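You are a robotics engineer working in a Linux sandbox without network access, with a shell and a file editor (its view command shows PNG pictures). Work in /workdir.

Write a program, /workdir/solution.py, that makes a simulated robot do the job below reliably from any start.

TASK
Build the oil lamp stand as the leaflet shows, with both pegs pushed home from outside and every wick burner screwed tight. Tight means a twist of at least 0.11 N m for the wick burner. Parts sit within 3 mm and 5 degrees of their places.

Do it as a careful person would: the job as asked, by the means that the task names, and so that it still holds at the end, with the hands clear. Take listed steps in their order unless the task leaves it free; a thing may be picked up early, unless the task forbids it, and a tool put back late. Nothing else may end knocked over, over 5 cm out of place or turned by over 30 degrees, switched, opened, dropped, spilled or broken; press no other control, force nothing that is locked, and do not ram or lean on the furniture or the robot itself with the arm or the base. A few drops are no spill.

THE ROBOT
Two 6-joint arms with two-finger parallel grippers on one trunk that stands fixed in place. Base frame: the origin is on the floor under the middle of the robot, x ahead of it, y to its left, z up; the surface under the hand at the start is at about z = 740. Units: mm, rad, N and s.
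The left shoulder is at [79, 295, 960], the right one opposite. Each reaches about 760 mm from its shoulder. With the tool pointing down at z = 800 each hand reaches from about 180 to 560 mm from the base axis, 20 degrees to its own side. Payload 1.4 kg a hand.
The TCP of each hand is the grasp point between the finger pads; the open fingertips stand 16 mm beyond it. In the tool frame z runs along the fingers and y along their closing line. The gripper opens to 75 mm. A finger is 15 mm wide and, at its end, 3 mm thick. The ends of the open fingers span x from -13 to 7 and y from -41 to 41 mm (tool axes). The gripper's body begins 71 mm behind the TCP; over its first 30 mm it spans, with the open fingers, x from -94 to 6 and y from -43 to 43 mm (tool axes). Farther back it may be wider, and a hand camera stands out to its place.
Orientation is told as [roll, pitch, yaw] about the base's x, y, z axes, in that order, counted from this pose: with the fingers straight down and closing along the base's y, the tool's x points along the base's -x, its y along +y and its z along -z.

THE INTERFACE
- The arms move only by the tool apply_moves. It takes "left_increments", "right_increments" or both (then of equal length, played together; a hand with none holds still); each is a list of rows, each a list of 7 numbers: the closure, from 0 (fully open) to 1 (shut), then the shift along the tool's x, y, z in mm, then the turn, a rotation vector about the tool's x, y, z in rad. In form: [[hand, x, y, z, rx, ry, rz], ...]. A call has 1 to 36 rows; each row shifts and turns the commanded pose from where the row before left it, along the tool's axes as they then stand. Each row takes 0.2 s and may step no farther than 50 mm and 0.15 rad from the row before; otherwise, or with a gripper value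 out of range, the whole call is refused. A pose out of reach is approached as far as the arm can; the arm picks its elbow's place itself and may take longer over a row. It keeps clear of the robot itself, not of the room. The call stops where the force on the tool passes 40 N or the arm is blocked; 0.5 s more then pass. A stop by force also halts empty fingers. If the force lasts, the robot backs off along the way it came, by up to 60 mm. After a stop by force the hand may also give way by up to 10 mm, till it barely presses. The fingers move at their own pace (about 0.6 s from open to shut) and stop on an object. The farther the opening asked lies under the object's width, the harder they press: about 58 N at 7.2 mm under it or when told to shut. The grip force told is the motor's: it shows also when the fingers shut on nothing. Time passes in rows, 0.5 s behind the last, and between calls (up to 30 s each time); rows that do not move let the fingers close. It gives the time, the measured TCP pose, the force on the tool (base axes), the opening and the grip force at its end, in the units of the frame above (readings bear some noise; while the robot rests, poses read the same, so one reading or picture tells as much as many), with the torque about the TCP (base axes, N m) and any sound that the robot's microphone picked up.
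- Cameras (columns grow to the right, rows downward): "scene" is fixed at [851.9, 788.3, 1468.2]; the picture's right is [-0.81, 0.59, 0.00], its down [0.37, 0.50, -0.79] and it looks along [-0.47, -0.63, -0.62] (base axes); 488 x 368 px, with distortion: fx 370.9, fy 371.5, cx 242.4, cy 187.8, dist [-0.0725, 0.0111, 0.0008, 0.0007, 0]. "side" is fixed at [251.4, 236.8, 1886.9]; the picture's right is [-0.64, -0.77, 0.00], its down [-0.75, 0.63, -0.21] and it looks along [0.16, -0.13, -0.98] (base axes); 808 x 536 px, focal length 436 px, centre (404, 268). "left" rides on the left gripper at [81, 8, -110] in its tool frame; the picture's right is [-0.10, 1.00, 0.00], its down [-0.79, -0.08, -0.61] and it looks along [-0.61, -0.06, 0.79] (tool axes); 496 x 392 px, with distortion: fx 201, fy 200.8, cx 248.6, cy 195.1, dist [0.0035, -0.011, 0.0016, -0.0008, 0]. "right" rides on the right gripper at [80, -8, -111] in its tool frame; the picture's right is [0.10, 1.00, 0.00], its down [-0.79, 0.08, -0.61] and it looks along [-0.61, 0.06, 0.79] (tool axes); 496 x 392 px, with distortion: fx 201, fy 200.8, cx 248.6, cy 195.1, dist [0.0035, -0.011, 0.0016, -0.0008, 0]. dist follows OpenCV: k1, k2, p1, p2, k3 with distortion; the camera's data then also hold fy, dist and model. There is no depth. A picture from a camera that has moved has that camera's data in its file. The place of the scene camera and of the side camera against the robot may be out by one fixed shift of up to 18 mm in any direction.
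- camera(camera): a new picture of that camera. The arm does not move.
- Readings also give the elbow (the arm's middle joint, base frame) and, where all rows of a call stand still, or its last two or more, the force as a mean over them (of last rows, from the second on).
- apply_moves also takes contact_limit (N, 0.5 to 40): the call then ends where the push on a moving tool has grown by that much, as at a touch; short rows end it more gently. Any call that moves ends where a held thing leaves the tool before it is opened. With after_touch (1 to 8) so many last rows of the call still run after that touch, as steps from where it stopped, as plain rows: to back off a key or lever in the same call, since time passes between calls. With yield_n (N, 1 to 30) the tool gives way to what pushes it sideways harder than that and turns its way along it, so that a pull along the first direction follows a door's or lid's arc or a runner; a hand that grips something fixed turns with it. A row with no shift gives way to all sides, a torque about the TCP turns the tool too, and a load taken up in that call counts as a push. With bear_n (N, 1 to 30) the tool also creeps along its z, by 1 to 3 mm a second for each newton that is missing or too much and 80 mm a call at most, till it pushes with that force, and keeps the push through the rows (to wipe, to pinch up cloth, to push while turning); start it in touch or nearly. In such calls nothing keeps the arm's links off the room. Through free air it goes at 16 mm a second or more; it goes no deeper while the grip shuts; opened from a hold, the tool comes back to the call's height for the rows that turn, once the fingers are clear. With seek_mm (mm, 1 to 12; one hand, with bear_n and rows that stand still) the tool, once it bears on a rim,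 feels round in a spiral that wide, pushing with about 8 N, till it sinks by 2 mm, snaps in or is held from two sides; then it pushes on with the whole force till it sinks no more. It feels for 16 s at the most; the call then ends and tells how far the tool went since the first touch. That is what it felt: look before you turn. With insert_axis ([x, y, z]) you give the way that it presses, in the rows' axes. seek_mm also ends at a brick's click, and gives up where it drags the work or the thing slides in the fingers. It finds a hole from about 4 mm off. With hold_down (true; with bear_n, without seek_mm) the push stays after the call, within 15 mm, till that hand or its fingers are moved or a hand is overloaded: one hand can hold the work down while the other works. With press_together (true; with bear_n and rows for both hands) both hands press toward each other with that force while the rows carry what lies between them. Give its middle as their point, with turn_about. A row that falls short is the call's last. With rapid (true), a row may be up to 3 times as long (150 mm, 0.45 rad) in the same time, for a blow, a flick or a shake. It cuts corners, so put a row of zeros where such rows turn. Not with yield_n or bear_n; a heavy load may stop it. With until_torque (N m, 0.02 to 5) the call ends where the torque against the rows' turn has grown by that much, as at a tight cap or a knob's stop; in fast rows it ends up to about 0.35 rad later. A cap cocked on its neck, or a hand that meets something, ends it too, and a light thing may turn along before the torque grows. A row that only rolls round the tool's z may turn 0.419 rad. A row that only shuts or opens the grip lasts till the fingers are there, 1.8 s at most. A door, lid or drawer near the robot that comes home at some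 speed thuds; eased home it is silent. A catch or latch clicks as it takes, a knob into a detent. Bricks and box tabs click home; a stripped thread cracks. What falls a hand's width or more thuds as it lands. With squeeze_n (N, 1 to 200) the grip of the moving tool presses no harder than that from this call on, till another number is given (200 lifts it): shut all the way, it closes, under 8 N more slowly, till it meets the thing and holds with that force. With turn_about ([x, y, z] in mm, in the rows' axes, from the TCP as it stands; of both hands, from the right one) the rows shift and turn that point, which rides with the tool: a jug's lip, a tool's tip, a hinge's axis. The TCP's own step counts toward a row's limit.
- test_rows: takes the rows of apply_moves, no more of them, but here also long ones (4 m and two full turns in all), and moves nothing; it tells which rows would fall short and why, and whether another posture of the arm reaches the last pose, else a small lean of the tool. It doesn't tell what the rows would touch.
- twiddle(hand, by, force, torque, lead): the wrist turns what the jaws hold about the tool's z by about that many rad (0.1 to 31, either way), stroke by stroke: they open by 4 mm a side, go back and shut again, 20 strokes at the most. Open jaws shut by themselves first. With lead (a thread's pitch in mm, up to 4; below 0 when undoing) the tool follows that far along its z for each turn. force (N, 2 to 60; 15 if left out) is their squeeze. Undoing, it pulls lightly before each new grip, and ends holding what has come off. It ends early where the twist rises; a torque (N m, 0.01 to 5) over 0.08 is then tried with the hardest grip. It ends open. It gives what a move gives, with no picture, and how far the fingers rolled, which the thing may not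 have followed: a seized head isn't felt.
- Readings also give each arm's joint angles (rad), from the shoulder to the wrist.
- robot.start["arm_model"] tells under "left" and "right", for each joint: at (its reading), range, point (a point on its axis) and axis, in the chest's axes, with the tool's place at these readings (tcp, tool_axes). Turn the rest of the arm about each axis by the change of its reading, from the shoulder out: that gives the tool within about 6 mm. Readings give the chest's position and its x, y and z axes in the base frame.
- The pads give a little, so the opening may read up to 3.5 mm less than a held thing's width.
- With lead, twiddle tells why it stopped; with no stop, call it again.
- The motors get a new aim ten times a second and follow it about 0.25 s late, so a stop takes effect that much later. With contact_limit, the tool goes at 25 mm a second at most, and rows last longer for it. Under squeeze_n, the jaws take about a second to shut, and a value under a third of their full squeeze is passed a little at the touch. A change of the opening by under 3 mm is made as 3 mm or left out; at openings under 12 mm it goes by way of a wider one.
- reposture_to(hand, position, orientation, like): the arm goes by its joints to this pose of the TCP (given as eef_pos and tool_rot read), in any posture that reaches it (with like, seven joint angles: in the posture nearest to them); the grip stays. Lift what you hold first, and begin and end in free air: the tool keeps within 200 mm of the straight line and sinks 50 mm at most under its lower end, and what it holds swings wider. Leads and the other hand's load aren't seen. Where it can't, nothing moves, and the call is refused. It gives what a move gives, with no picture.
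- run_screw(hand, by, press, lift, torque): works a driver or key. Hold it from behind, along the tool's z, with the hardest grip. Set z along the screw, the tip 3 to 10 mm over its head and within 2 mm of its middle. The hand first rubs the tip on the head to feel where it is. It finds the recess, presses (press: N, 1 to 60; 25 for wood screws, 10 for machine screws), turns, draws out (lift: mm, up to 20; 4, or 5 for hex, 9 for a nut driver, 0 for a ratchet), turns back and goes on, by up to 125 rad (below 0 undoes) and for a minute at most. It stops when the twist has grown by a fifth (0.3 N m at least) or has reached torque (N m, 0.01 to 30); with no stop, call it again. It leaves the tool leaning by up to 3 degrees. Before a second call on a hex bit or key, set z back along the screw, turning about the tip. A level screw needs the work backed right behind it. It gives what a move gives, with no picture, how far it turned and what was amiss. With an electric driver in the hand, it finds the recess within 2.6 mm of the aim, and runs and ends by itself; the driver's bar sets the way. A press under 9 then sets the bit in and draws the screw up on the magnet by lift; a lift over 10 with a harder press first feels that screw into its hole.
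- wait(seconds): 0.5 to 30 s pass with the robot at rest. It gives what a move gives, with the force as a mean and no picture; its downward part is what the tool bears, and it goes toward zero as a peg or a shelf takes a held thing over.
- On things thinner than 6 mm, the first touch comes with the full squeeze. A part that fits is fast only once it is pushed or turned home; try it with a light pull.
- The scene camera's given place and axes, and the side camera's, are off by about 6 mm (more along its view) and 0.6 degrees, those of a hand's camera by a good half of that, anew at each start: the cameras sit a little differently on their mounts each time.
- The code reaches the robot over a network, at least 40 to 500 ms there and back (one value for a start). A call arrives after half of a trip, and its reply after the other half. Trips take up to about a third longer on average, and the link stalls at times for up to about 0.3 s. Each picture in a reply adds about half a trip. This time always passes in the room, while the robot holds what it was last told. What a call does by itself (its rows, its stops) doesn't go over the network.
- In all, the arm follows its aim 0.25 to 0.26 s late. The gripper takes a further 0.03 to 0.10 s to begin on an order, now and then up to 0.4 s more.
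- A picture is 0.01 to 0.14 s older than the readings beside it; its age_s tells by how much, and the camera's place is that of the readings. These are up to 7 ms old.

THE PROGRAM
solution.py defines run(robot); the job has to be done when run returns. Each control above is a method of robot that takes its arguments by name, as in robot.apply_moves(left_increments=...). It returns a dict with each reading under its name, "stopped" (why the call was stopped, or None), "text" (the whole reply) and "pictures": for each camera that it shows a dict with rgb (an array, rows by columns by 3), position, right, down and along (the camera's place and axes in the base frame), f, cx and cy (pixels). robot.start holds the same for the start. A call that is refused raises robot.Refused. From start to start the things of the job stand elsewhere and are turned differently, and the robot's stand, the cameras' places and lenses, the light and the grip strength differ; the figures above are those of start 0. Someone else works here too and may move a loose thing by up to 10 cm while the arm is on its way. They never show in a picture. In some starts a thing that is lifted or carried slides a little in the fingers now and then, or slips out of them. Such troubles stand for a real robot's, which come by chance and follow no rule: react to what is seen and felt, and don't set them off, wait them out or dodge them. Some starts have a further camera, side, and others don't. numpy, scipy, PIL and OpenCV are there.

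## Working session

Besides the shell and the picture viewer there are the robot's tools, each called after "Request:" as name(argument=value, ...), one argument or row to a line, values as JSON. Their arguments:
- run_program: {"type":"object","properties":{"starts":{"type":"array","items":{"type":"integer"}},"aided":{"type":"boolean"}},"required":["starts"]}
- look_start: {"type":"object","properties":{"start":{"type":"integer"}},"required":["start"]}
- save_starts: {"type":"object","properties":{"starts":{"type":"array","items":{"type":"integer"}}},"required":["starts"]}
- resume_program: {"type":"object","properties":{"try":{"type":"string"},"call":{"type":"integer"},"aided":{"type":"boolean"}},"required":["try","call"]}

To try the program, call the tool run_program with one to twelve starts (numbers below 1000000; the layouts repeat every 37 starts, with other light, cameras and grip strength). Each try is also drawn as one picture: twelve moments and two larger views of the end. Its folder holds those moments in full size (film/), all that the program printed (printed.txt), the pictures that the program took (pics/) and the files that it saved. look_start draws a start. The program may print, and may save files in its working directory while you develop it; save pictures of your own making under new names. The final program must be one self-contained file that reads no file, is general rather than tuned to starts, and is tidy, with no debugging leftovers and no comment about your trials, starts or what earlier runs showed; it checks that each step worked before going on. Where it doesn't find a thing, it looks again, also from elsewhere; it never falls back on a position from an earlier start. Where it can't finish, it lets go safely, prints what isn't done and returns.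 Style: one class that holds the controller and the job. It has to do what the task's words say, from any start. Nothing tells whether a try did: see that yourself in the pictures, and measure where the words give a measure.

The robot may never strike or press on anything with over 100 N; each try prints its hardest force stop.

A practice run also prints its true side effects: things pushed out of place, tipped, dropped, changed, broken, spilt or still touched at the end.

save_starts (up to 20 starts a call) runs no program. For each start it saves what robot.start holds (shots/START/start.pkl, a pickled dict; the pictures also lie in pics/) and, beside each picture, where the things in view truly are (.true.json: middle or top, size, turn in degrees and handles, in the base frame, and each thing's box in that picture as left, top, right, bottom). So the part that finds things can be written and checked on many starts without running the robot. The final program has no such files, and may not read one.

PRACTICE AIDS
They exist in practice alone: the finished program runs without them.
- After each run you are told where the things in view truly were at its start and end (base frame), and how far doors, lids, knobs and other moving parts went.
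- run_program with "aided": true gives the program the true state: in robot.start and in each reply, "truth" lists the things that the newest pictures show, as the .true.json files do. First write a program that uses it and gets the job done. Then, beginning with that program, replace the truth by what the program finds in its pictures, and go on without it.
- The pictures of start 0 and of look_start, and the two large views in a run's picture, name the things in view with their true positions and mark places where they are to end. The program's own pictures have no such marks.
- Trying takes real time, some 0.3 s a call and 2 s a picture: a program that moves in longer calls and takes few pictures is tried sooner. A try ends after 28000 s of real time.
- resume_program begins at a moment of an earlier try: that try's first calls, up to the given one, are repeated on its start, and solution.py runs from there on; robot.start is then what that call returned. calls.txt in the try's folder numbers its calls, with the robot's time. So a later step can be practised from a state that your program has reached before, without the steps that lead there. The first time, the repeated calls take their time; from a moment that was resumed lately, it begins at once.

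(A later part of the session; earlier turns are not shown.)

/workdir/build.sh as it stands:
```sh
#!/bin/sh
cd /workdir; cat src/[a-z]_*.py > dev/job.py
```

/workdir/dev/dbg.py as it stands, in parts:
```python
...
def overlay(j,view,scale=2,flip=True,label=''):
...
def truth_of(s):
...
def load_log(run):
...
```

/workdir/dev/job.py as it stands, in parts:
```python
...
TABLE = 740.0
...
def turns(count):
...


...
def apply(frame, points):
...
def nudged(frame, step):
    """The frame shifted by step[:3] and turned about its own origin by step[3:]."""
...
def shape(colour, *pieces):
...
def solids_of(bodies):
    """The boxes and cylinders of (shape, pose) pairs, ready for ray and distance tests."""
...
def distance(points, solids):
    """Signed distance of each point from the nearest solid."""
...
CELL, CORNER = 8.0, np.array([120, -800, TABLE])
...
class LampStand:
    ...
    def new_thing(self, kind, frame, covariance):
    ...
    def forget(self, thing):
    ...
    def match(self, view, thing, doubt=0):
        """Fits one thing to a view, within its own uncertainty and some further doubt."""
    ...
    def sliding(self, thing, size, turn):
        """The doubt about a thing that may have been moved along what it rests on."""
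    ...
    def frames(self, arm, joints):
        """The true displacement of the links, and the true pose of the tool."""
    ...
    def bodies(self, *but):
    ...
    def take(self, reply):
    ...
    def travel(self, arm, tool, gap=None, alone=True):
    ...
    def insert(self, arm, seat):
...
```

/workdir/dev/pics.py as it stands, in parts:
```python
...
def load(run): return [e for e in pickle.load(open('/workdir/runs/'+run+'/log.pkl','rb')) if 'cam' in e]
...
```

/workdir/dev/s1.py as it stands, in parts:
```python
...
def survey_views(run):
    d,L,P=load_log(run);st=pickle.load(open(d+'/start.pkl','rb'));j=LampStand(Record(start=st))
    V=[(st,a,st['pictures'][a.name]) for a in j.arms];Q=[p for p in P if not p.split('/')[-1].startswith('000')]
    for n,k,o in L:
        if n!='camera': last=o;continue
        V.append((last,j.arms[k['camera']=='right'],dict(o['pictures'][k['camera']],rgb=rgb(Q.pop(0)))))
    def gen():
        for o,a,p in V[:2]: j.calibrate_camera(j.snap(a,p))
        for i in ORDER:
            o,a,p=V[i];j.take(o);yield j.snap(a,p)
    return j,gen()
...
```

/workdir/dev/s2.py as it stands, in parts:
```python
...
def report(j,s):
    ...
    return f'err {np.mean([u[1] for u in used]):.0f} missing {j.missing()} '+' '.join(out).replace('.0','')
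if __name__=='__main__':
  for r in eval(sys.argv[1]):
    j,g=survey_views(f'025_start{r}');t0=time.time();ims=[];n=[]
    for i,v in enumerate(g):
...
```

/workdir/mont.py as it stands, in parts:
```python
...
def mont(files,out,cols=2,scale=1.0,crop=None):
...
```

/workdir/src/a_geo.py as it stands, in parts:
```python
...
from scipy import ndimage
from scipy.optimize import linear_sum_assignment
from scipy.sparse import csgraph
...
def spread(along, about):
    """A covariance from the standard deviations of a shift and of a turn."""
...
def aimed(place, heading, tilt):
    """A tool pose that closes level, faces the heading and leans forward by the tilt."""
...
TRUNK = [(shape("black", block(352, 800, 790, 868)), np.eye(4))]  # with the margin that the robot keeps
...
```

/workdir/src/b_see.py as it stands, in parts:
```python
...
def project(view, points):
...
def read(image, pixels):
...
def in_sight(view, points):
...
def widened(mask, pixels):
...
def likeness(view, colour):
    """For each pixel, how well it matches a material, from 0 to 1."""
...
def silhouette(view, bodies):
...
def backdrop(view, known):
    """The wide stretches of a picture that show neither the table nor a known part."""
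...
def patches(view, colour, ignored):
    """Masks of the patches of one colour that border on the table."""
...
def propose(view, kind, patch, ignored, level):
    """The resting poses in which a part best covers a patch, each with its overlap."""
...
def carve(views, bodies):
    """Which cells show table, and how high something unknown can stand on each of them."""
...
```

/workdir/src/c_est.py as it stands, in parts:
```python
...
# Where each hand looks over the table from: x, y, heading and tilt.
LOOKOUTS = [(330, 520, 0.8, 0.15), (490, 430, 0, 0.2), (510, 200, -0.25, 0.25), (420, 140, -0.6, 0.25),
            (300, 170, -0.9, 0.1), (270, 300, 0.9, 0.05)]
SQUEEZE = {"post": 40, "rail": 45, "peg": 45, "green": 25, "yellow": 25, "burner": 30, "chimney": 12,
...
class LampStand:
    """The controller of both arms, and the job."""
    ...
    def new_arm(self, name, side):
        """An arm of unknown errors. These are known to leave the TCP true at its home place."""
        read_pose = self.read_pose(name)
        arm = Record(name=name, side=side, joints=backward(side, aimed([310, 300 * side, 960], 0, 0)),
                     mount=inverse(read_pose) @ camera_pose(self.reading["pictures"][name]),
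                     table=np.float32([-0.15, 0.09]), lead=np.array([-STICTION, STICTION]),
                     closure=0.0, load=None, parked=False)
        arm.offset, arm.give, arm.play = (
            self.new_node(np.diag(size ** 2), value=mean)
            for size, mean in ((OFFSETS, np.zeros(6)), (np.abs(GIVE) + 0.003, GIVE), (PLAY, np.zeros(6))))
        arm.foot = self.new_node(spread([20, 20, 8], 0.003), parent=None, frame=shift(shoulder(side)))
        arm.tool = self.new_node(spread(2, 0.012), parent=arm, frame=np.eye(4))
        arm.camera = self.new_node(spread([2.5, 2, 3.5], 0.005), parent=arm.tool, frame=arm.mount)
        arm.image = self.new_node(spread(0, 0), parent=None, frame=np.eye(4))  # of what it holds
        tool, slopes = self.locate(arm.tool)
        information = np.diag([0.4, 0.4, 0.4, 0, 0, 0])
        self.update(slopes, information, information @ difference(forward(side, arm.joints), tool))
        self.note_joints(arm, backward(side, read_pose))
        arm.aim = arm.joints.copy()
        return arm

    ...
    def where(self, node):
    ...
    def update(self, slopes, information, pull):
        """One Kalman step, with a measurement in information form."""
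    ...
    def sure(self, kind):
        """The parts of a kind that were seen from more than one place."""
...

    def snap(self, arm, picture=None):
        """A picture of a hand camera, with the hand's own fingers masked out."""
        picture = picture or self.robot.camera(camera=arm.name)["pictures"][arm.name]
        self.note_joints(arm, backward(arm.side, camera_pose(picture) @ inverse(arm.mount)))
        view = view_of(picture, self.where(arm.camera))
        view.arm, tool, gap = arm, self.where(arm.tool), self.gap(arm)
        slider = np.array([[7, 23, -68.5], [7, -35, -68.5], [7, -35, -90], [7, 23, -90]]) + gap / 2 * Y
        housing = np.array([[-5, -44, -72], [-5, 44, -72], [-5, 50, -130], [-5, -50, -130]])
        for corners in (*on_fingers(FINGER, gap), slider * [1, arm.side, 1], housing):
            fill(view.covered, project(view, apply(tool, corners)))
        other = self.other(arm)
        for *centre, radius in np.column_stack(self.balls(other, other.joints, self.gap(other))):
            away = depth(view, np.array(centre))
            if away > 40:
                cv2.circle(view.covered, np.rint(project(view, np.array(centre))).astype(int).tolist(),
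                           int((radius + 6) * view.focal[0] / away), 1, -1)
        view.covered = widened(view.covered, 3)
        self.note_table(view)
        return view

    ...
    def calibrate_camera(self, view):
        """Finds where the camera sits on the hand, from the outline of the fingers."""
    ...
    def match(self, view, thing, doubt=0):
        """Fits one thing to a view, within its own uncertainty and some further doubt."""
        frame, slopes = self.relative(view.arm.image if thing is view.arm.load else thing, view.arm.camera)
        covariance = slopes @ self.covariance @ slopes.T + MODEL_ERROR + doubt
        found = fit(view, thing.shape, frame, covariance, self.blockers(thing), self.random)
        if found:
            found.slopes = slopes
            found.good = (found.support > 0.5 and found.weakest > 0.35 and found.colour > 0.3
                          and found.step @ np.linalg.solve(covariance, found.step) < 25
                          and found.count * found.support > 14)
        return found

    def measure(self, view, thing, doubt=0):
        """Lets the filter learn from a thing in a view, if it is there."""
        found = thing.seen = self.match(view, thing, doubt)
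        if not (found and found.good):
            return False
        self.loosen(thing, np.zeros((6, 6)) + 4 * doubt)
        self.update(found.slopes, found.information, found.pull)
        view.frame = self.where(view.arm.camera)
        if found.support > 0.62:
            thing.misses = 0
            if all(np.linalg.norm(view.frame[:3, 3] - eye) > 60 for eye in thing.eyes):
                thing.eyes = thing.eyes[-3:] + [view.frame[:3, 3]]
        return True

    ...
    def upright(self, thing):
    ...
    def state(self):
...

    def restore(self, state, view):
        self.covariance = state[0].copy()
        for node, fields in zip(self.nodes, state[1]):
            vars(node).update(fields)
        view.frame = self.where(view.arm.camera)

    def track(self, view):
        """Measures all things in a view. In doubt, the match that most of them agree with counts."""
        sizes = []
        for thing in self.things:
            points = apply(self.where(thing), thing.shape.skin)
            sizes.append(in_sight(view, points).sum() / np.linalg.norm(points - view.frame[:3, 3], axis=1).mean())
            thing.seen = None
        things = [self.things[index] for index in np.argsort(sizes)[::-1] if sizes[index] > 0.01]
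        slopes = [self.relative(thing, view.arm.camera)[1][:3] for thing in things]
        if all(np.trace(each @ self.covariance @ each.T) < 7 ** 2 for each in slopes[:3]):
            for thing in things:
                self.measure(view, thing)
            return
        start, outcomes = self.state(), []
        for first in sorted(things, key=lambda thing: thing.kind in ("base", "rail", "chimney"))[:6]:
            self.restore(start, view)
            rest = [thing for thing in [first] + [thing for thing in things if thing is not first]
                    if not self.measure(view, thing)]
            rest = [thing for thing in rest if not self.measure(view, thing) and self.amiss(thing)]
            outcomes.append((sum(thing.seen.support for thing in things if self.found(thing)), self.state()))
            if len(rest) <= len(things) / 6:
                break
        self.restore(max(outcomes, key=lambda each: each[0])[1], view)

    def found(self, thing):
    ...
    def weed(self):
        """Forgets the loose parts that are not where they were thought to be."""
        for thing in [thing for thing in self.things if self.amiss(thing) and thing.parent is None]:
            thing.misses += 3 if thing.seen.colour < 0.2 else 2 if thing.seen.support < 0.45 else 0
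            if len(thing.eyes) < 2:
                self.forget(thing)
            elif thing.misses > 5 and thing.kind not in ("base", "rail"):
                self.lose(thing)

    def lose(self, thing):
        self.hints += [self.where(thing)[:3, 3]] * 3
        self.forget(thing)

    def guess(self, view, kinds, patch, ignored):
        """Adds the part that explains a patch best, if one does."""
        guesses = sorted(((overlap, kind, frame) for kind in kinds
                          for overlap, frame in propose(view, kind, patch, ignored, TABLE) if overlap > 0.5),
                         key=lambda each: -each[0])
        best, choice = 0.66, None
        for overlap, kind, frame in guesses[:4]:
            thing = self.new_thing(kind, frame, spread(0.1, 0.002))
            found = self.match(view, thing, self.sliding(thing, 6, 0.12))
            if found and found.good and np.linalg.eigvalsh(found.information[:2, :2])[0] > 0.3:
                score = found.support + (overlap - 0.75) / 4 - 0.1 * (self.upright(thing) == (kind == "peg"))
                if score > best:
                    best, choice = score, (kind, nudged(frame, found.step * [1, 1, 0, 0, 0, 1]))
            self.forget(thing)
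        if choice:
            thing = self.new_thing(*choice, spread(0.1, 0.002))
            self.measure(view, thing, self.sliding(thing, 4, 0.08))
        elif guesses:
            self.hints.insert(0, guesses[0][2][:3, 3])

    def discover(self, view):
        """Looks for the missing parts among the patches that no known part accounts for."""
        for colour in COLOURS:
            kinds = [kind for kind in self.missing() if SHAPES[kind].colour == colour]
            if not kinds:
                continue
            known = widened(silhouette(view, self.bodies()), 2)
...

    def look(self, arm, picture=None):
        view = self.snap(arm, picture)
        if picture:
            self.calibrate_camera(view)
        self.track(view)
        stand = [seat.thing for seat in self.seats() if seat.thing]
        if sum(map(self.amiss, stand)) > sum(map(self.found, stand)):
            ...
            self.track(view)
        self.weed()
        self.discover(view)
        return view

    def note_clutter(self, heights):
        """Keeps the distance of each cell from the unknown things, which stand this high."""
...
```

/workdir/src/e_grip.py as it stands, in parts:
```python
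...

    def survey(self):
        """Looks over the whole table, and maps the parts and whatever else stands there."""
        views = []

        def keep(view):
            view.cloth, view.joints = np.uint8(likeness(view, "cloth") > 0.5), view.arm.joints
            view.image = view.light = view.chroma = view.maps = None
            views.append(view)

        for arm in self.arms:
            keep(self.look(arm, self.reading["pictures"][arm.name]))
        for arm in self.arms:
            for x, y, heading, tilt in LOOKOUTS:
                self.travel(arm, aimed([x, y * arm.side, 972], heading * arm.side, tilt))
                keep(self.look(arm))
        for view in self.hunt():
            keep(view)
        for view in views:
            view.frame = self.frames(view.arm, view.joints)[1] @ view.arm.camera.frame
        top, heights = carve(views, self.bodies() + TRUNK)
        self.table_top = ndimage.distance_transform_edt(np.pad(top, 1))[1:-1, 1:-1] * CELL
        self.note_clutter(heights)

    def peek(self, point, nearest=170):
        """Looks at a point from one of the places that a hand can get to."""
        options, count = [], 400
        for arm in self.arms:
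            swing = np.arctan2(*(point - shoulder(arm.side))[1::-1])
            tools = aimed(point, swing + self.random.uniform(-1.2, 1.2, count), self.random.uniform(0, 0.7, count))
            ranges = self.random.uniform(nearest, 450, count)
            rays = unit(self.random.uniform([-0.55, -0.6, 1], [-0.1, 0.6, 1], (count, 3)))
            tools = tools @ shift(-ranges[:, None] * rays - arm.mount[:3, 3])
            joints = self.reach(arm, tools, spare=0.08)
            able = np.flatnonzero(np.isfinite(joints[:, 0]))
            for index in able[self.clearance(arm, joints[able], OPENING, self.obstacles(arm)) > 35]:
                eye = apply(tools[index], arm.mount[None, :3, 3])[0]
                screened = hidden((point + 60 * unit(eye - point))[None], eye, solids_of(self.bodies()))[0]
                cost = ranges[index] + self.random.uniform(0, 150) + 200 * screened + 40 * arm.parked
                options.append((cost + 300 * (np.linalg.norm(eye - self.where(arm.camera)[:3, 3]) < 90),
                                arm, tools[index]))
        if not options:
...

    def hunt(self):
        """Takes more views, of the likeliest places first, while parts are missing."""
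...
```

```bash
cd /workdir/dev; export ORDER="[13,12,11,10,9,14,2,1,7,6,5,4,3,8,0]"; python s5.py 70 9 | sed 's/\.0\([],]\)/\1/g' | cut -c1-330;  python s2.py "[70]" "[0,1,2,3,6,7,8,9]" >/dev/null
```

```text
0 r cam [-6.9, -6.1, -3.8, 4.3, 2, -3.2] [-4, -1, -0, -8, -66, 52]
    base?+0.71/0.47 rail[-3,21,0]+0.68/0.57 yell[-21,28,1]+0.84/0.77 burn?+0.76/0.77 gree[-8,20,0]+0.68/0.65 
1 r cam [0.3, 0.1, -0.6, -0.3, 0.1, 0.1] [-4, 1, -0, -5, -66, 49]
    base[-0,19,0]+0.70/0.53 peg[-15,55,-0]+0.71/0.70 burn?+0.85/0.79 burn?+0.81/0.83 chim[-9,20,-0]+0.79/0.76 
2 r cam [-2.9, 2.8, -0.8, 0.1, 0.7, -0.7] [2, 1, -1, 2, -58, 58]
    base[-0,18,0]+0.77/0.45 burn?+0.84/0.84 
3 r cam [-0, 0.1, -0.3, -0.1, 0, -0] [2, 2, -1, 1, -57, 58]
    base[-0,18,0]-0.20/0.11 burn?-0.30/0.34 chim[-10,19,-0]-0.04/0.17 burn?+0.72/0.62 chim[6,14,0]+0.79/0.75 
4 r cam [0.2, 0.1, 0.3, 0, 0.1, -0] [2, 2, -1, 2, -57, 58]
    post[13,-1,-0]+0.73/0.73 yell[21,-0,0]+0.75/0.74 chim[25,6,-0]+0.77/0.74 
5 r cam [0, 0.1, 0.2, -0.3, -0.2, 0] [4, 1, -1, 2, -59, 56]
    base[-0,17,0]-0.33/0.28 burn?-0.20/0.29 yell[19,2,-0]+0.53/0.47 chim[23,7,-0]+0.75/0.74 burn?+0.84/0.85 gree[18,17,0]+0.67/0.65 chim[15,6,0]+0.69/0.67 chim?+0.83/0.67 
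6 r cam [-0, 0.1, -0.2, -0.1, 0, 0] [4, 0, -1, 3, -58, 56]
    base[-0,17,-0]-0.13/0.11 chim[23,7,-0]+0.55/0.49 burn?+0.64/0.63 chim?+0.67/0.46 peg[20,33,0]+0.77/0.78 yell[18,7,0]+0.79/0.81 gree[18,20,0]+0.64/0.61 chim[16,8,0]+0.68/0.65 
7 r cam [-0, 0.6, 0.5, -0, 0.2, 0.4] [4, -1, 1, 6, -52, 56]
    base[0,18,0]-0.32/0.27 burn?+0.78/0.78 yell[18,6,-0]+0.68/0.70 gree[18,19,0]+0.75/0.75 chim[16,8,-0]+0.68/0.66 post[12,3,-0]+0.70/0.66 
8 l cam [1.5, -8, 4.1, 4.7, -1.6, 3.1] [-4, -1, 1, 22, 78, 38]
    base[-0,18,0]-0.54/0.15 peg[17,29,0]+0.74/0.54 peg[20,19,-0]+0.90/0.78 rail[15,20,-0]+0.68/0.57 chim[30,28,-0]+0.67/0.66 chim[39,18,0]+0.78/0.73 
9 l cam [-1, 0.6, -0.8, -0.1, 1.3, -0.2] [1, 3, 1, 27, 66, 41]
    base[3,18,0]+0.69/0.55 chim[20,7,-0]-0.15/0.19 burn?-0.16/0.18 peg[14,28,0]-0.43/0.38 yell[16,6,-0]-0.02/0.15 gree[15,17,0]-0.41/0.37 chim[14,7,-0]-0.44/0.40 chim[32,18,-0]+0.56/0.57 burn?+0.84/0.87 gree[18,30,0]+0.69/0.61 
```

View /workdir/v/a.png

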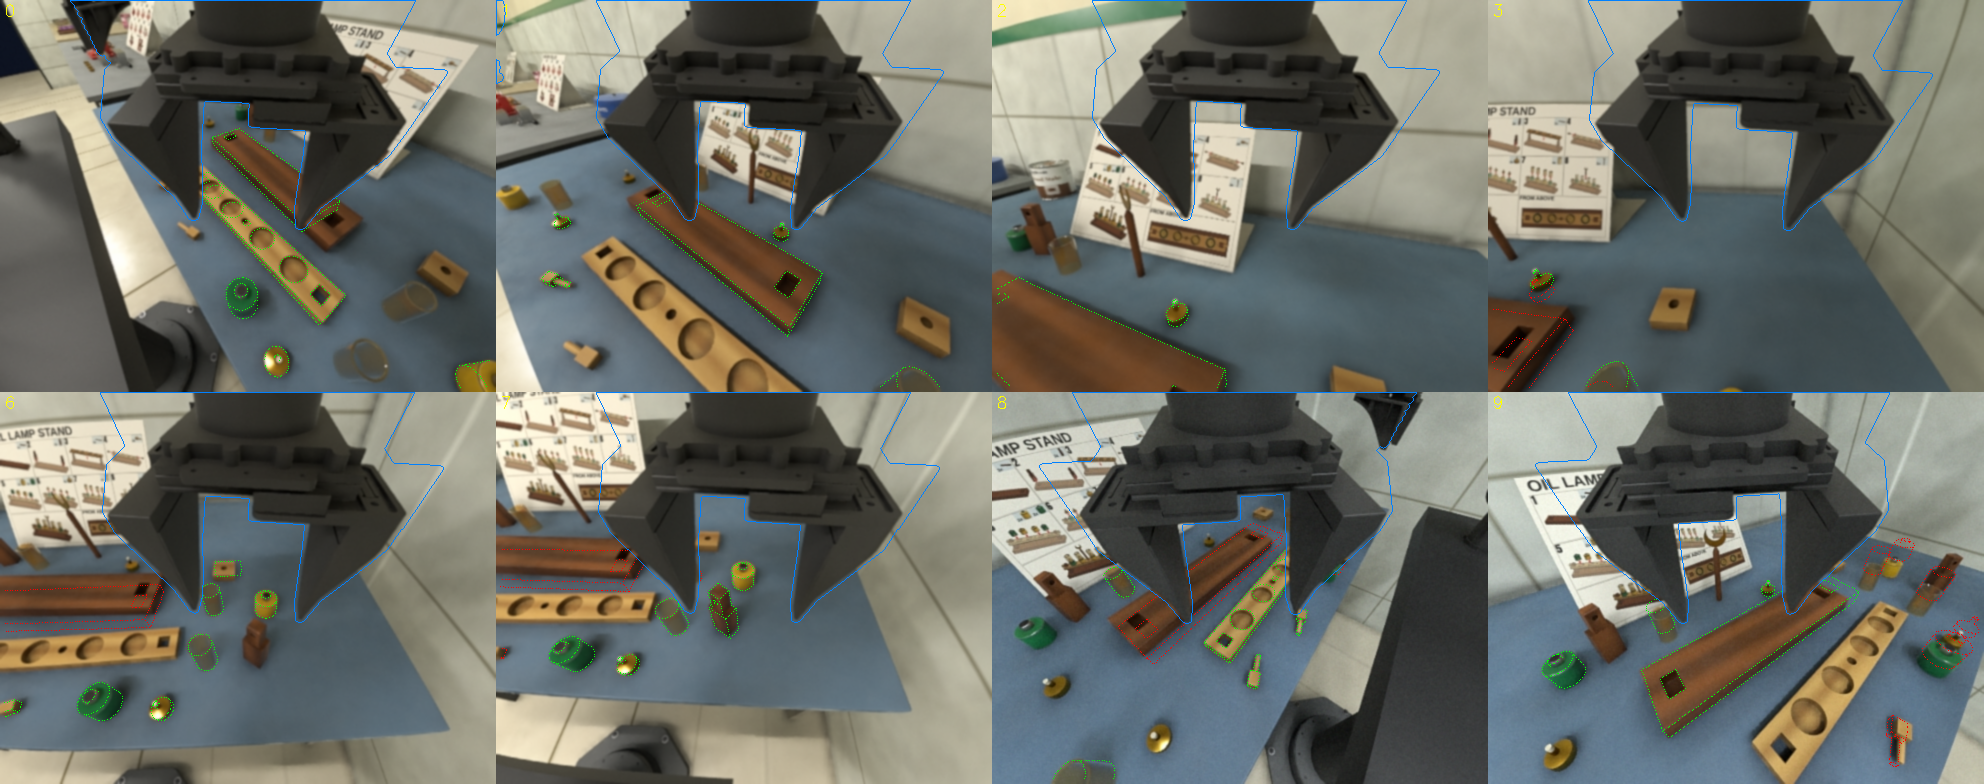

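```bash
cd /workdir
python - <<'E'
p='src/c_est.py';s=open(p).read()
s=s.replace('''    def restore(self, state, view):
        self.covariance = state[0].copy()
        for node, fields in zip(self.nodes, state[1]):
            vars(node).update(fields)
        view.frame = self.where(view.arm.camera)
''','''    def restore(self, state):
        self.covariance = state[0].copy()
        for node, fields in zip(self.nodes, state[1]):
            vars(node).update(fields)
''')
s=s.replace('''            self.restore(start, view)
''','''            self.restore(start)
''')
s=s.replace('''        self.restore(max(outcomes, key=lambda each: each[0])[1], view)
''','''        self.restore(max(outcomes, key=lambda each: each[0])[1])
        view.frame = self.where(view.arm.camera)
''')
s=s.replace('''        """Fits one thing to a view, within its own uncertainty and some further doubt."""
''','''        """Fits one thing to a view, within its own uncertainty and some further doubt."""
        view.frame = self.where(view.arm.camera)
''')
s=s.replace('''    def snap(self, arm, picture=None):
        """A picture of a hand camera, with the hand's own fingers masked out."""
        picture = picture or self.robot.camera(camera=arm.name)["pictures"][arm.name]
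''','''    def picture(self, arm):
        return self.robot.camera(camera=arm.name)["pictures"][arm.name]

    def view(self, arm, picture):
        """The view that a picture of a hand camera gives, with both hands masked out."""
''')
s=s.replace('''        view = self.snap(arm, picture)
        if picture:
            self.calibrate_camera(view)
        self.track(view)
''','''        view = self.view(arm, picture or self.picture(arm))
        self.track(view)
''')
s=s.replace('''        self.weed()
        self.discover(view)
''','''        view.found, view.amiss = sum(map(self.found, self.things)), sum(map(self.amiss, self.things))
        self.weed()
        self.discover(view)
''')
s=s.replace('''LOOKOUTS = [(330, 520, 0.8, 0.15), (490, 430, 0, 0.2), (510, 200, -0.25, 0.25), (420, 140, -0.6, 0.25),
            (300, 170, -0.9, 0.1), (270, 300, 0.9, 0.05)]''','''LOOKOUTS = [(320, 190, -0.3, 0.1), (300, 130, -0.9, 0.1), (420, 140, -0.6, 0.25), (510, 200, -0.25, 0.25),
            (490, 430, 0, 0.2), (330, 520, 0.8, 0.15), (270, 300, 0.9, 0.05), (300, 390, 0.1, 0.1)]''')
open(p,'w').write(s)
p='src/e_grip.py';s=open(p).read()
old=s[s.index("    def survey(self):"):s.index("    def peek(")]
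new='''    def survey(self):
        """Looks over the whole table, and maps the parts and whatever else stands there."""
        tours = []
        for arm in self.arms:
            self.calibrate_camera(self.view(arm, self.robot.start["pictures"][arm.name]))
        for arm in self.arms:
            tours.append([])
            for x, y, heading, tilt in LOOKOUTS:
                self.travel(arm, aimed([x, y * arm.side, 972], heading * arm.side, tilt))
                tours[-1].append((arm, self.picture(arm), self.reading))
        views = self.map_out(tours)
        views += map(self.outline, self.hunt())
        for view in views:
            view.frame = self.frames(view.arm, view.joints)[1] @ view.arm.camera.frame
        top, heights = carve(views, self.bodies() + TRUNK)
        self.table_top = ndimage.distance_transform_edt(np.pad(top, 1))[1:-1, 1:-1] * CELL
        self.note_clutter(heights)

    def outline(self, view):
        """Keeps no more of a view than where it shows the bare table."""
        view.cloth, view.joints = np.uint8(likeness(view, "cloth") > 0.5), view.arm.joints
        view.image = view.light = view.chroma = view.maps = None
        return view

    def map_out(self, tours):
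        """Works through each arm's pictures twice, in one order after another till all agree."""
        blank, latest = self.state(), self.reading
        for attempt in range(12):
            del self.things[:], self.nodes[len(blank[1]):]
            self.restore(blank)
            first = 2 * (attempt // 2) % len(tours[0])
            shots = [shot for tour in tours[::(-1) ** attempt] for shot in tour[first:] + tour[:first]]
            for _ in range(2):
                self.covariance = block_diag(
                    blank[0], *[spread([3, 3, 0.1], [0.002, 0.002, 0.03])] * len(self.things))
                views = []
                for arm, picture, reading in shots:
                    self.take(reading)
                    views.append(self.outline(self.look(arm, picture)))
            found, amiss = np.sum([(view.found, view.amiss) for view in views], 0)
            self.note_map(attempt, found, amiss)
            if amiss < found * (0.15 + 0.03 * attempt) and self.sure("base") and self.sure("rail"):
                break
        self.take(latest)
        return views

    def note_map(self, *values):
        pass

'''
s=s.replace(old,new)
open(p,'w').write(s)
p='src/a_geo.py';s=open(p).read()
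s=s.replace("from scipy.optimize","from scipy.linalg import block_diag\nfrom scipy.optimize")
open(p,'w').write(s)
E
./build.sh; cd dev; cat > s8.py <<'E'
from s2 import *
def tours_of(run):
    d,L,P=load_log(run);st=pickle.load(open(d+'/start.pkl','rb'));j=LampStand(Record(start=st))
    V=[(a,st['pictures'][a.name],st) for a in j.arms];Q=[p for p in P if not p.split('/')[-1].startswith('000')]
    for n,k,o in L:
        if n!='camera': last=o;continue
        V.append((j.arms[k['camera']=='right'],dict(o['pictures'][k['camera']],rgb=rgb(Q.pop(0))),last))
    for a,p,o in V[:2]: j.calibrate_camera(j.view(a,p))
    return j,[[V[i] for i in o] for o in([7,6,5,4,3,8,0],[13,12,11,10,9,14,1])]
if __name__=='__main__':
  for r in eval(sys.argv[1]):
    j,T=tours_of(f'025_start{r}')
    def note(k,f,a):
        print(r,k,f,a,f'{a/f:.2f}',report(j,r)[:150],flush=True)
        if k==5: raise StopIteration
    j.note_map=note;sure=j.sure
    j.sure=lambda k:[] if sys._getframe(1).f_code.co_name=='map_out' else sure(k)
    try: j.map_out(T)
    except StopIteration: pass
E
export OMP_NUM_THREADS=1; python s8.py "[38,44,48,51,55]" > /tmp/a.txt & python s8.py "[59,63,65,70,73]"; wait; cat /tmp/a.txt
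```

```text
59 0 119 0 0.00 err 1 missing [] MISS finial[193, -456] Xfinial[228, -371]u0e3
59 1 121 0 0.00 err 2 missing [] MISS finial[193, -456] Xfinial[229, -370]u0e3
59 2 120 1 0.01 err 1 missing [] MISS finial[193, -456] Xfinial[228, -371]u0e3
59 3 118 0 0.00 err 1 missing [] MISS finial[193, -456] Xfinial[229, -371]u0e3
59 4 121 0 0.00 err 2 missing [] MISS finial[193, -456] Xfinial[229, -370]u0e3
59 5 118 0 0.00 err 2 missing [] MISS finial[193, -456] Xfinial[225, -372]u0e3
63 0 126 3 0.02 err 2 missing ['finial'] MISS finial[679, -212]
63 1 126 2 0.02 err 2 missing ['finial'] MISS finial[679, -212]
63 2 124 5 0.04 err 2 missing ['finial'] MISS finial[679, -212]
63 3 126 3 0.02 err 2 missing ['finial'] MISS finial[679, -212]
63 4 122 5 0.04 err 10 missing ['finial'] MISS finial[679, -212]
63 5 127 2 0.02 err 6 missing ['finial'] MISS finial[679, -212]
65 0 106 0 0.00 err 3 missing [] 
65 1 107 1 0.01 err 2 missing [] 
65 2 107 0 0.00 err 5 missing [] 
65 3 107 0 0.00 err 2 missing [] 
65 4 107 3 0.03 err 8 missing [] MISS chimney[291, -180] Xchimney[635, 25]u0e3
65 5 105 0 0.00 err 8 missing [] 
70 0 110 2 0.02 err 5 missing ['finial'] MISS finial[665, 11]
70 1 113 0 0.00 err 2 missing ['finial'] MISS finial[665, 11]
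70 2 113 0 0.00 err 1 missing ['finial'] MISS finial[665, 11]
70 3 114 0 0.00 err 1 missing ['finial'] MISS finial[665, 11]
70 4 113 1 0.01 err 3 missing ['finial'] MISS finial[665, 11]
70 5 113 0 0.00 err 2 missing ['finial'] MISS finial[665, 11]
73 0 140 0 0.00 err 5 missing [] 
73 1 140 0 0.00 err 3 missing [] 
73 2 139 1 0.01 err 1 missing [] 
73 3 138 2 0.01 err 2 missing [] 
73 4 139 0 0.00 err 1 missing [] 
73 5 139 1 0.01 err 3 missing [] 
38 0 118 1 0.01 err 2 missing [] 
38 1 120 2 0.02 err 2 missing ['chimney'] chimney[195, 448]u-0e1
38 2 119 1 0.01 err 3 missing [] 
38 3 118 1 0.01 err 1 missing [] 
38 4 117 2 0.02 err 8 missing [] 
38 5 120 1 0.01 err 2 missing [] 
44 0 124 2 0.02 err 4 missing [] 
44 1 123 2 0.02 err 1 missing [] 
44 2 124 1 0.01 err 1 missing [] 
44 3 124 1 0.01 err 2 missing [] 
44 4 125 1 0.01 err 2 missing [] 
44 5 123 1 0.01 err 4 missing [] 
48 0 109 1 0.01 err 3 missing [] 
48 1 110 1 0.01 err 4 missing [] 
48 2 109 1 0.01 err 1 missing [] 
48 3 108 2 0.02 err 2 missing [] 
48 4 111 0 0.00 err 1 missing [] 
48 5 110 1 0.01 err 4 missing [] 
51 0 102 0 0.00 err 1 missing [] 
51 1 102 0 0.00 err 8 missing [] 
51 2 102 0 0.00 err 2 missing [] 
51 3 102 0 0.00 err 2 missing [] 
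51 4 102 0 0.00 err 2 missing [] 
51 5 102 0 0.00 err 5 missing [] 
55 0 120 5 0.04 err 2 missing [] 
55 1 124 1 0.01 err 1 missing [] 
55 2 124 2 0.02 err 3 missing [] 
55 3 125 1 0.01 err 1 missing [] 
55 4 125 2 0.02 err 3 missing [] 
55 5 124 1 0.01 err 2 missing [] 
```

```bash
cd /workdir/dev; cat > s9.py <<'E'
from s8 import *
ims=[]
for r in eval(sys.argv[1]):
    j,T=tours_of(f'025_start{r}');j.map_out(T);kind=sys.argv[2];tr=[f for k,f in truth_of(r) if k==kind][0]
    print(r,'hints',F([h[:2] for h in j.hints[:0]],0),len(j.hints))
    for a,p,o in T[0]+T[1]:
        j.take(o);v=j.view(a,p);j.track(v);sk=apply(tr,SHAPES[kind].skin)
        if in_sight(v,sk).mean()<.4: continue
        known=widened(silhouette(v,j.bodies()),2);ign=known|v.covered|backdrop(v,known);sil=silhouette(v,[(SHAPES[kind],tr)]);s=''
        im=v.image[:,:,::-1].astype(np.uint8).copy();im[ign>0]//=2
        for pa in patches(v,SHAPES[kind].colour,ign):
            if (pa&widened(sil,3)).any():
                im[pa>0]=(255,0,255);s+=str([(round(o,2),F(f[:2,3]-tr[:2,3],0)) for o,f in propose(v,kind,pa,ign,TABLE)])
        t=j.new_thing(kind,tr,spread(.1,.002));f=j.match(v,t,j.sliding(t,6,.12));j.forget(t)
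        print(r,a.name,s,f and (f.good,F([f.support,f.weakest,f.colour,f.count,f.share],2)))
        u=project(v,sk).mean(0).astype(int).clip(70,[426,322]);ims.append(cv2.resize(im[u[1]-70:u[1]+70,u[0]-70:u[0]+70][::-1,::-1],None,fx=2,fy=2))
mont(ims,'/workdir/v/a.png',6,1)
E
python s9.py "[63,70]" finial
```

```text
63 hints [] 52
63 left [(0.63, [15.0, -17.0]), (0.42, [51.0, -63.0])] (np.True_, [0.98, 0.83, 0.97, 42.0, 0.98])
63 left [(0.85, [10.0, -17.0]), (0.39, [37.0, -68.0])] (np.True_, [0.92, 0.47, 0.99, 56.0, 1.0])
63 left [(0.71, [16.0, -17.0]), (0.36, [73.0, -91.0])] (np.True_, [0.97, 0.75, 0.99, 54.0, 0.82])
63 left [(0.83, [111.0, -112.0])] (np.True_, [0.9, 0.68, 0.99, 22.0, 0.38])
63 right [(0.76, [34.0, 5.0]), (0.47, [59.0, 8.0])] (np.True_, [0.91, 0.71, 0.94, 62.0, 1.0])
63 right [(0.71, [55.0, 1.0]), (0.44, [58.0, 1.0])] (np.True_, [0.92, 0.48, 0.94, 60.0, 1.0])
63 right [(0.82, [20.0, 5.0]), (0.57, [24.0, 5.0])] (np.True_, [0.8, 0.57, 0.96, 65.0, 1.0])
63 right [(0.16, [52.0, 57.0]), (0.37, [153.0, 218.0])] (np.True_, [0.82, 0.54, 0.94, 60.0, 1.0])
70 hints [] 70
70 left [(0.79, [8.0, -11.0]), (0.54, [-12.0, 3.0])] (np.True_, [0.9, 0.59, 0.99, 48.0, 1.0])
70 left [(0.85, [6.0, -11.0]), (0.7, [-12.0, 10.0])] (np.True_, [0.87, 0.51, 0.99, 64.0, 1.0])
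70 left [(0.84, [3.0, -10.0]), (0.51, [-16.0, 24.0])] (np.True_, [0.93, 0.93, 0.98, 51.0, 0.5])
70 left  (np.True_, [0.85, 0.55, 0.97, 52.0, 1.0])
70 right [] (np.True_, [0.98, 0.89, 0.98, 48.0, 1.0])
70 right [(0.82, [7.0, -1.0]), (0.5, [-14.0, -26.0])] (np.True_, [0.93, 0.55, 0.98, 63.0, 1.0])
70 right  (np.True_, [0.97, 0.77, 0.98, 52.0, 1.0])
70 right  (np.True_, [0.98, 0.86, 0.96, 56.0, 1.0])
```

View /workdir/v/a.png

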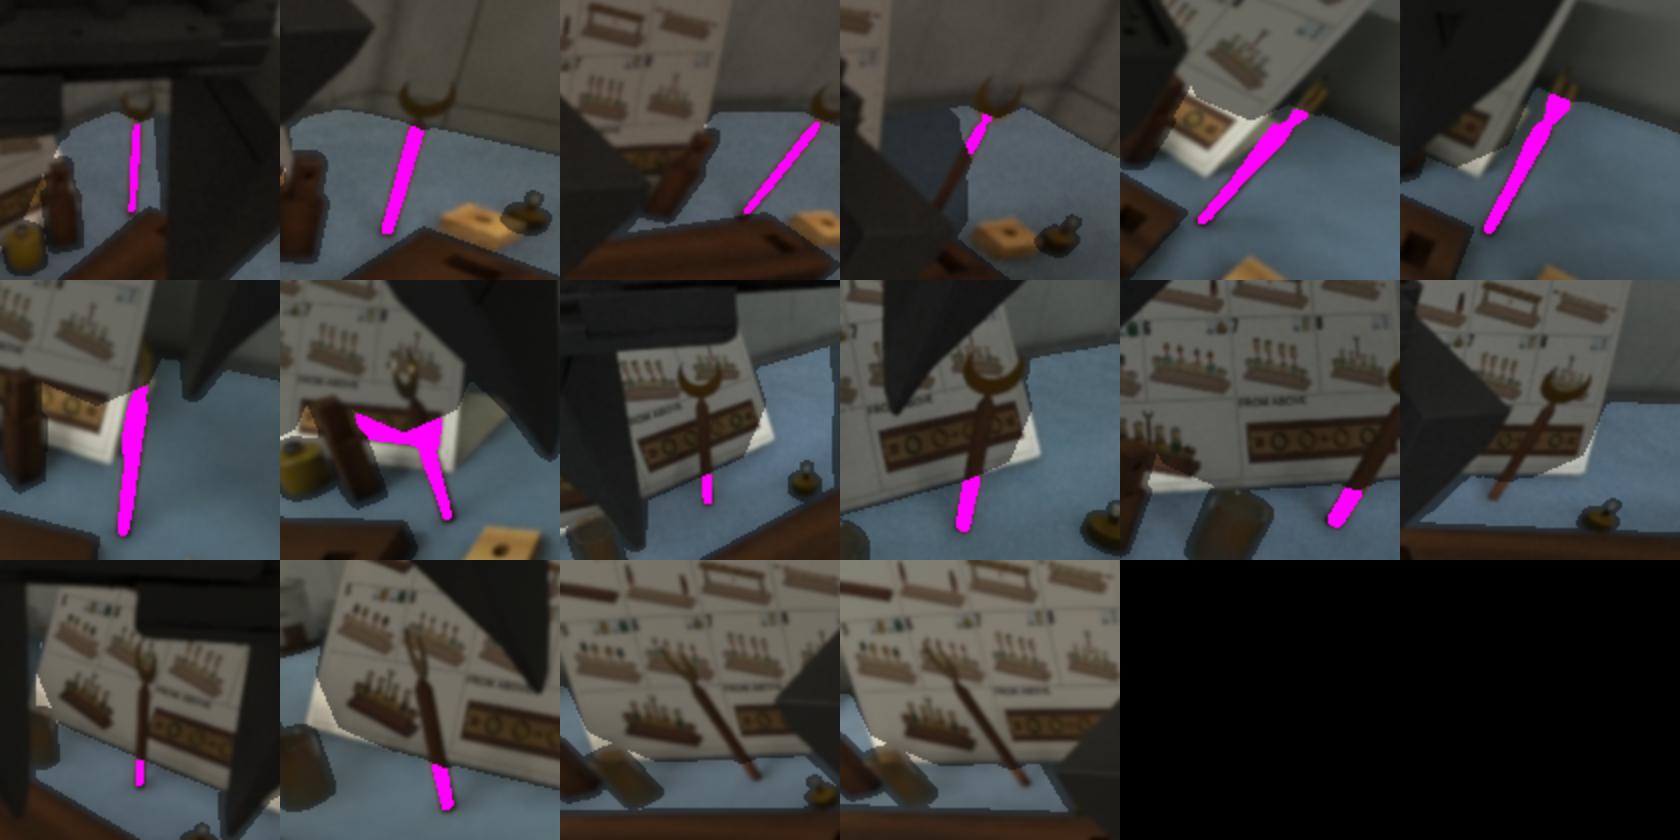

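```bash
cd /workdir; python - <<'E'
p='src/c_est.py';s=open(p).read()
old=s[s.index("    def guess(self"):s.index("    def discover(")]
new='''    def guess(self, view, kinds, patch, ignored):
        """Adds the part that explains a patch best, if one does."""
        guesses = sorted(((overlap, kind, frame) for kind in kinds
                          for overlap, frame in propose(view, kind, patch, ignored, TABLE) if overlap > 0.5),
                         key=lambda each: -each[0])
        best, choice = 0.66, None
        for overlap, kind, rest in guesses[:4]:
            blind = kind == "finial" and rest[2, 2] > 0.9  # the patch may not show how it is turned
            for frame in rest @ turns(10)[:5 if blind else 1]:
                thing = self.new_thing(kind, frame, spread(0.1, 0.002))
                away = np.linalg.norm((frame - view.frame)[:3, 3])
                found = self.match(view, thing, self.sliding(thing, away / 50, 0.2 if blind else 0.12))
                if found and found.good and np.linalg.eigvalsh(found.information[:2, :2])[0] > 0.2:
                    score = found.support + (overlap - 0.75) / 4 - 0.1 * (self.upright(thing) == (kind == "peg"))
                    if score > best:
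                        best, choice = score, (kind, nudged(frame, found.step * [1, 1, 0, 0, 0, 1]))
                self.forget(thing)
        if choice:
            thing = self.new_thing(*choice, spread(0.1, 0.002))
            self.measure(view, thing, self.sliding(thing, 4, 0.1))
        elif guesses:
            self.hints.insert(0, guesses[0][2][:3, 3])

'''
open(p,'w').write(s.replace(old,new))
E
./build.sh; cd dev; sed -i 's/if k==5: raise/if k==int(os.environ.get("K",0)): raise/' s8.py; cat > s8.sh <<'E'
export OMP_NUM_THREADS=1; python s8.py "[38,44,48,51,55]" > /tmp/a.txt & python s8.py "[59,63,65,70,73]"; wait; cat /tmp/a.txt
E
time K=1 sh s8.sh
```

```text
59 0 120 0 0.00 err 1 missing [] MISS finial[193, -456] Xfinial[228, -371]u0e3
59 1 121 0 0.00 err 2 missing [] MISS finial[193, -456] Xfinial[229, -370]u0e3
63 0 127 3 0.02 err 2 missing [] 
63 1 134 2 0.01 err 2 missing [] 
65 0 107 0 0.00 err 3 missing [] 
65 1 105 1 0.01 err 4 missing [] 
70 0 112 0 0.00 err 5 missing ['finial'] MISS finial[665, 11]
70 1 113 0 0.00 err 2 missing ['finial'] MISS finial[665, 11]
73 0 140 0 0.00 err 5 missing [] 
73 1 140 0 0.00 err 3 missing [] 
38 0 118 3 0.03 err 2 missing [] 
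38 1 120 2 0.02 err 2 missing ['chimney'] chimney[195, 448]u-0e1 Xchimney[596, 726]u0e1
44 0 121 2 0.02 err 4 missing [] 
44 1 123 2 0.02 err 1 missing [] 
48 0 109 1 0.01 err 3 missing [] 
48 1 112 0 0.00 err 5 missing [] MISS chimney[224, 416] Xchimney[426, 66]u0e3
51 0 102 0 0.00 err 1 missing [] 
51 1 102 0 0.00 err 7 missing [] 
55 0 124 1 0.01 err 2 missing [] 
55 1 124 1 0.01 err 2 missing [] 
real	1m41.589s
user	3m10.887s
sys	0m0.350s
```

```bash
cd /workdir/dev; cat > s10.py <<'E'
from s8 import *
ims=[]
for r,K in eval(sys.argv[1]):
    j,T=tours_of(f'025_start{r}')
    def note(k,f,a):
        if k==K: raise StopIteration
    j.note_map=note;sure=j.sure;j.sure=lambda k:[] if sys._getframe(1).f_code.co_name=='map_out' else sure(k)
    try: j.map_out(T)
    except StopIteration: pass
    print(report(j,r))
    bad=[t for t in j.things if t.kind=='chimney' and not j.upright(t)]
    for a,p,o in T[0]+T[1]:
        j.take(o);v=j.view(a,p);j.track(v)
        for t in bad:
            if t.seen:
                f=t.seen;print(f.good,F([f.support,f.weakest,f.colour,f.count,f.share],2))
                u=project(v,j.where(t)[:3,3]).astype(int).clip(50,[446,342])*3;ims.append(overlay(j,v,3,flip=False)[u[1]-150:u[1]+150,u[0]-150:u[0]+150][::-1,::-1])
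mont(ims,'/workdir/v/a.png',6,1)
E
python s10.py "[(48,1)]"
```

```text
err 5 missing [] MISS chimney[224, 416] Xchimney[426, 66]u0e3
True [0.73, 0.48, 1.0, 24.0, 0.48]
False [0.64, 0.29, 1.0, 36.0, 0.5]
True [0.7, 0.43, 1.0, 27.0, 0.48]
False [0.66, 0.34, 1.0, 27.0, 0.49]
False [0.66, 0.53, 1.0, 18.0, 0.47]
True [0.57, 0.44, 1.0, 26.0, 0.5]
False [0.84, 0.81, 1.0, 16.0, 0.28]
True [0.89, 0.82, 1.0, 21.0, 0.37]
```

View /workdir/v/a.png

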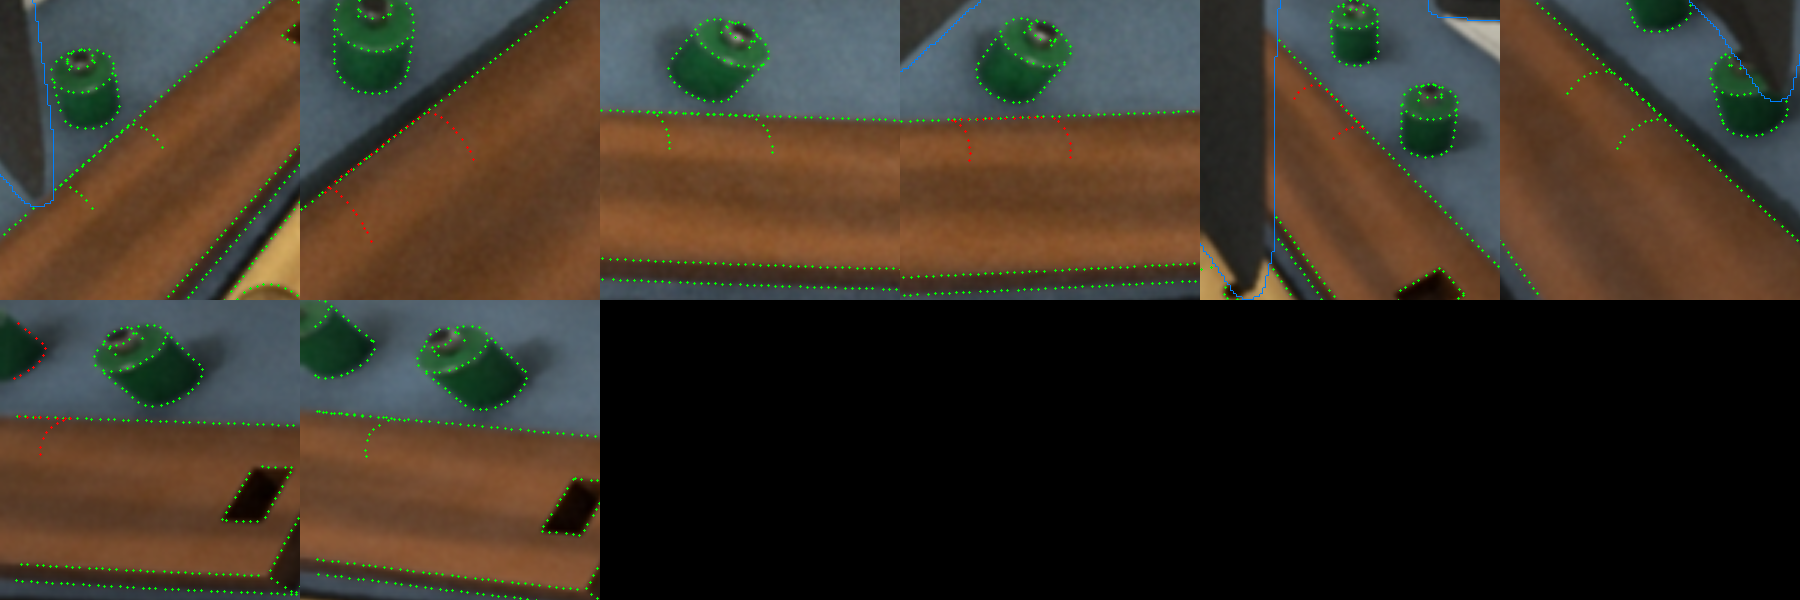

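```bash
cd /workdir; python - <<'E'
p='src/c_est.py';s=open(p).read()
s=s.replace('''                self.lose(thing)

    def lose(''','''                self.lose(thing)
        for thing in sorted(self.things, key=lambda thing: len(thing.eyes)):
            if thing.seen and thing.parent is None and thing.kind not in ("base", "rail") and self.clashes(thing):
                self.forget(thing)

    def clashes(self, thing):
        points = apply(self.where(thing), np.vstack([thing.shape.skin, thing.shape.solids[:, :3]]))
        return distance(points, solids_of(self.bodies(thing))).min() < -5

    def lose(''')
s=s.replace("        if found.support > 0.62:\n","        if found.support > 0.62 and found.share > 0.5:\n")
s=s.replace("if found and found.good and np.linalg.eigvalsh(found.information[:2, :2])[0] > 0.2:","if (found and found.good and np.linalg.eigvalsh(found.information[:2, :2])[0] > 0.2\n                        and not self.clashes(thing)):")
open(p,'w').write(s)
E
./build.sh; cd dev; cat > s11.py <<'E'
from s8 import *
r=70;j,T=tours_of(f'025_start{r}');j.map_out(T);m=j.match;print(report(j,r))
def match(v,t,d=0):
    f=m(v,t,d)
    if t.kind=='finial' and abs(t.frame[0,3]-665)<40 and f: print('  ',F(t.frame[:3,3]+f.step[:3],0),F(np.arctan2(t.frame[1,0],t.frame[0,0])+f.step[5]),f.good,F([f.support,f.weakest,f.colour,f.count,f.share,np.linalg.eigvalsh(f.information[:2,:2])[0]],2))
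    return f
j.match=match
for a,p,o in (T[0]+T[1])[:3]:
    j.take(o);print('view');j.look(a,p)
E
python s11.py
```

```text
err 5 missing ['finial'] MISS finial[665, 11]
view
view
   [670.0, 1.0, 740.0] -2.4 True [0.91, 0.83, 1.0, 47.0, 1.0, 0.09]
   [670.0, 1.0, 740.0] -1.8 True [0.91, 0.88, 1.0, 49.0, 1.0, 0.1]
   [670.0, 1.0, 740.0] -1.2 True [0.91, 0.84, 0.98, 49.0, 1.0, 0.1]
   [671.0, 1.0, 740.0] -0.6 True [0.89, 0.79, 0.99, 49.0, 1.0, 0.09]
   [671.0, 0.0, 740.0] 0.1 True [0.89, 0.81, 1.0, 48.0, 1.0, 0.1]
   [659.0, 8.0, 747.0] 1.0 True [0.86, 0.65, 1.0, 32.0, 1.0, 0.04]
view
   [670.0, 0.0, 740.0] -1.2 True [0.89, 0.7, 1.0, 63.0, 1.0, 0.09]
   [669.0, 1.0, 740.0] -0.6 True [0.84, 0.71, 0.99, 63.0, 1.0, 0.11]
   [670.0, -1.0, 740.0] 0.2 True [0.88, 0.76, 1.0, 64.0, 1.0, 0.11]
   [671.0, -1.0, 740.0] 0.8 True [0.85, 0.77, 1.0, 64.0, 1.0, 0.13]
   [670.0, -1.0, 740.0] 1.3 True [0.86, 0.79, 1.0, 63.0, 1.0, 0.12]
   [660.0, 12.0, 747.0] 0.7 True [0.72, 0.49, 0.97, 43.0, 1.0, 0.08]
```

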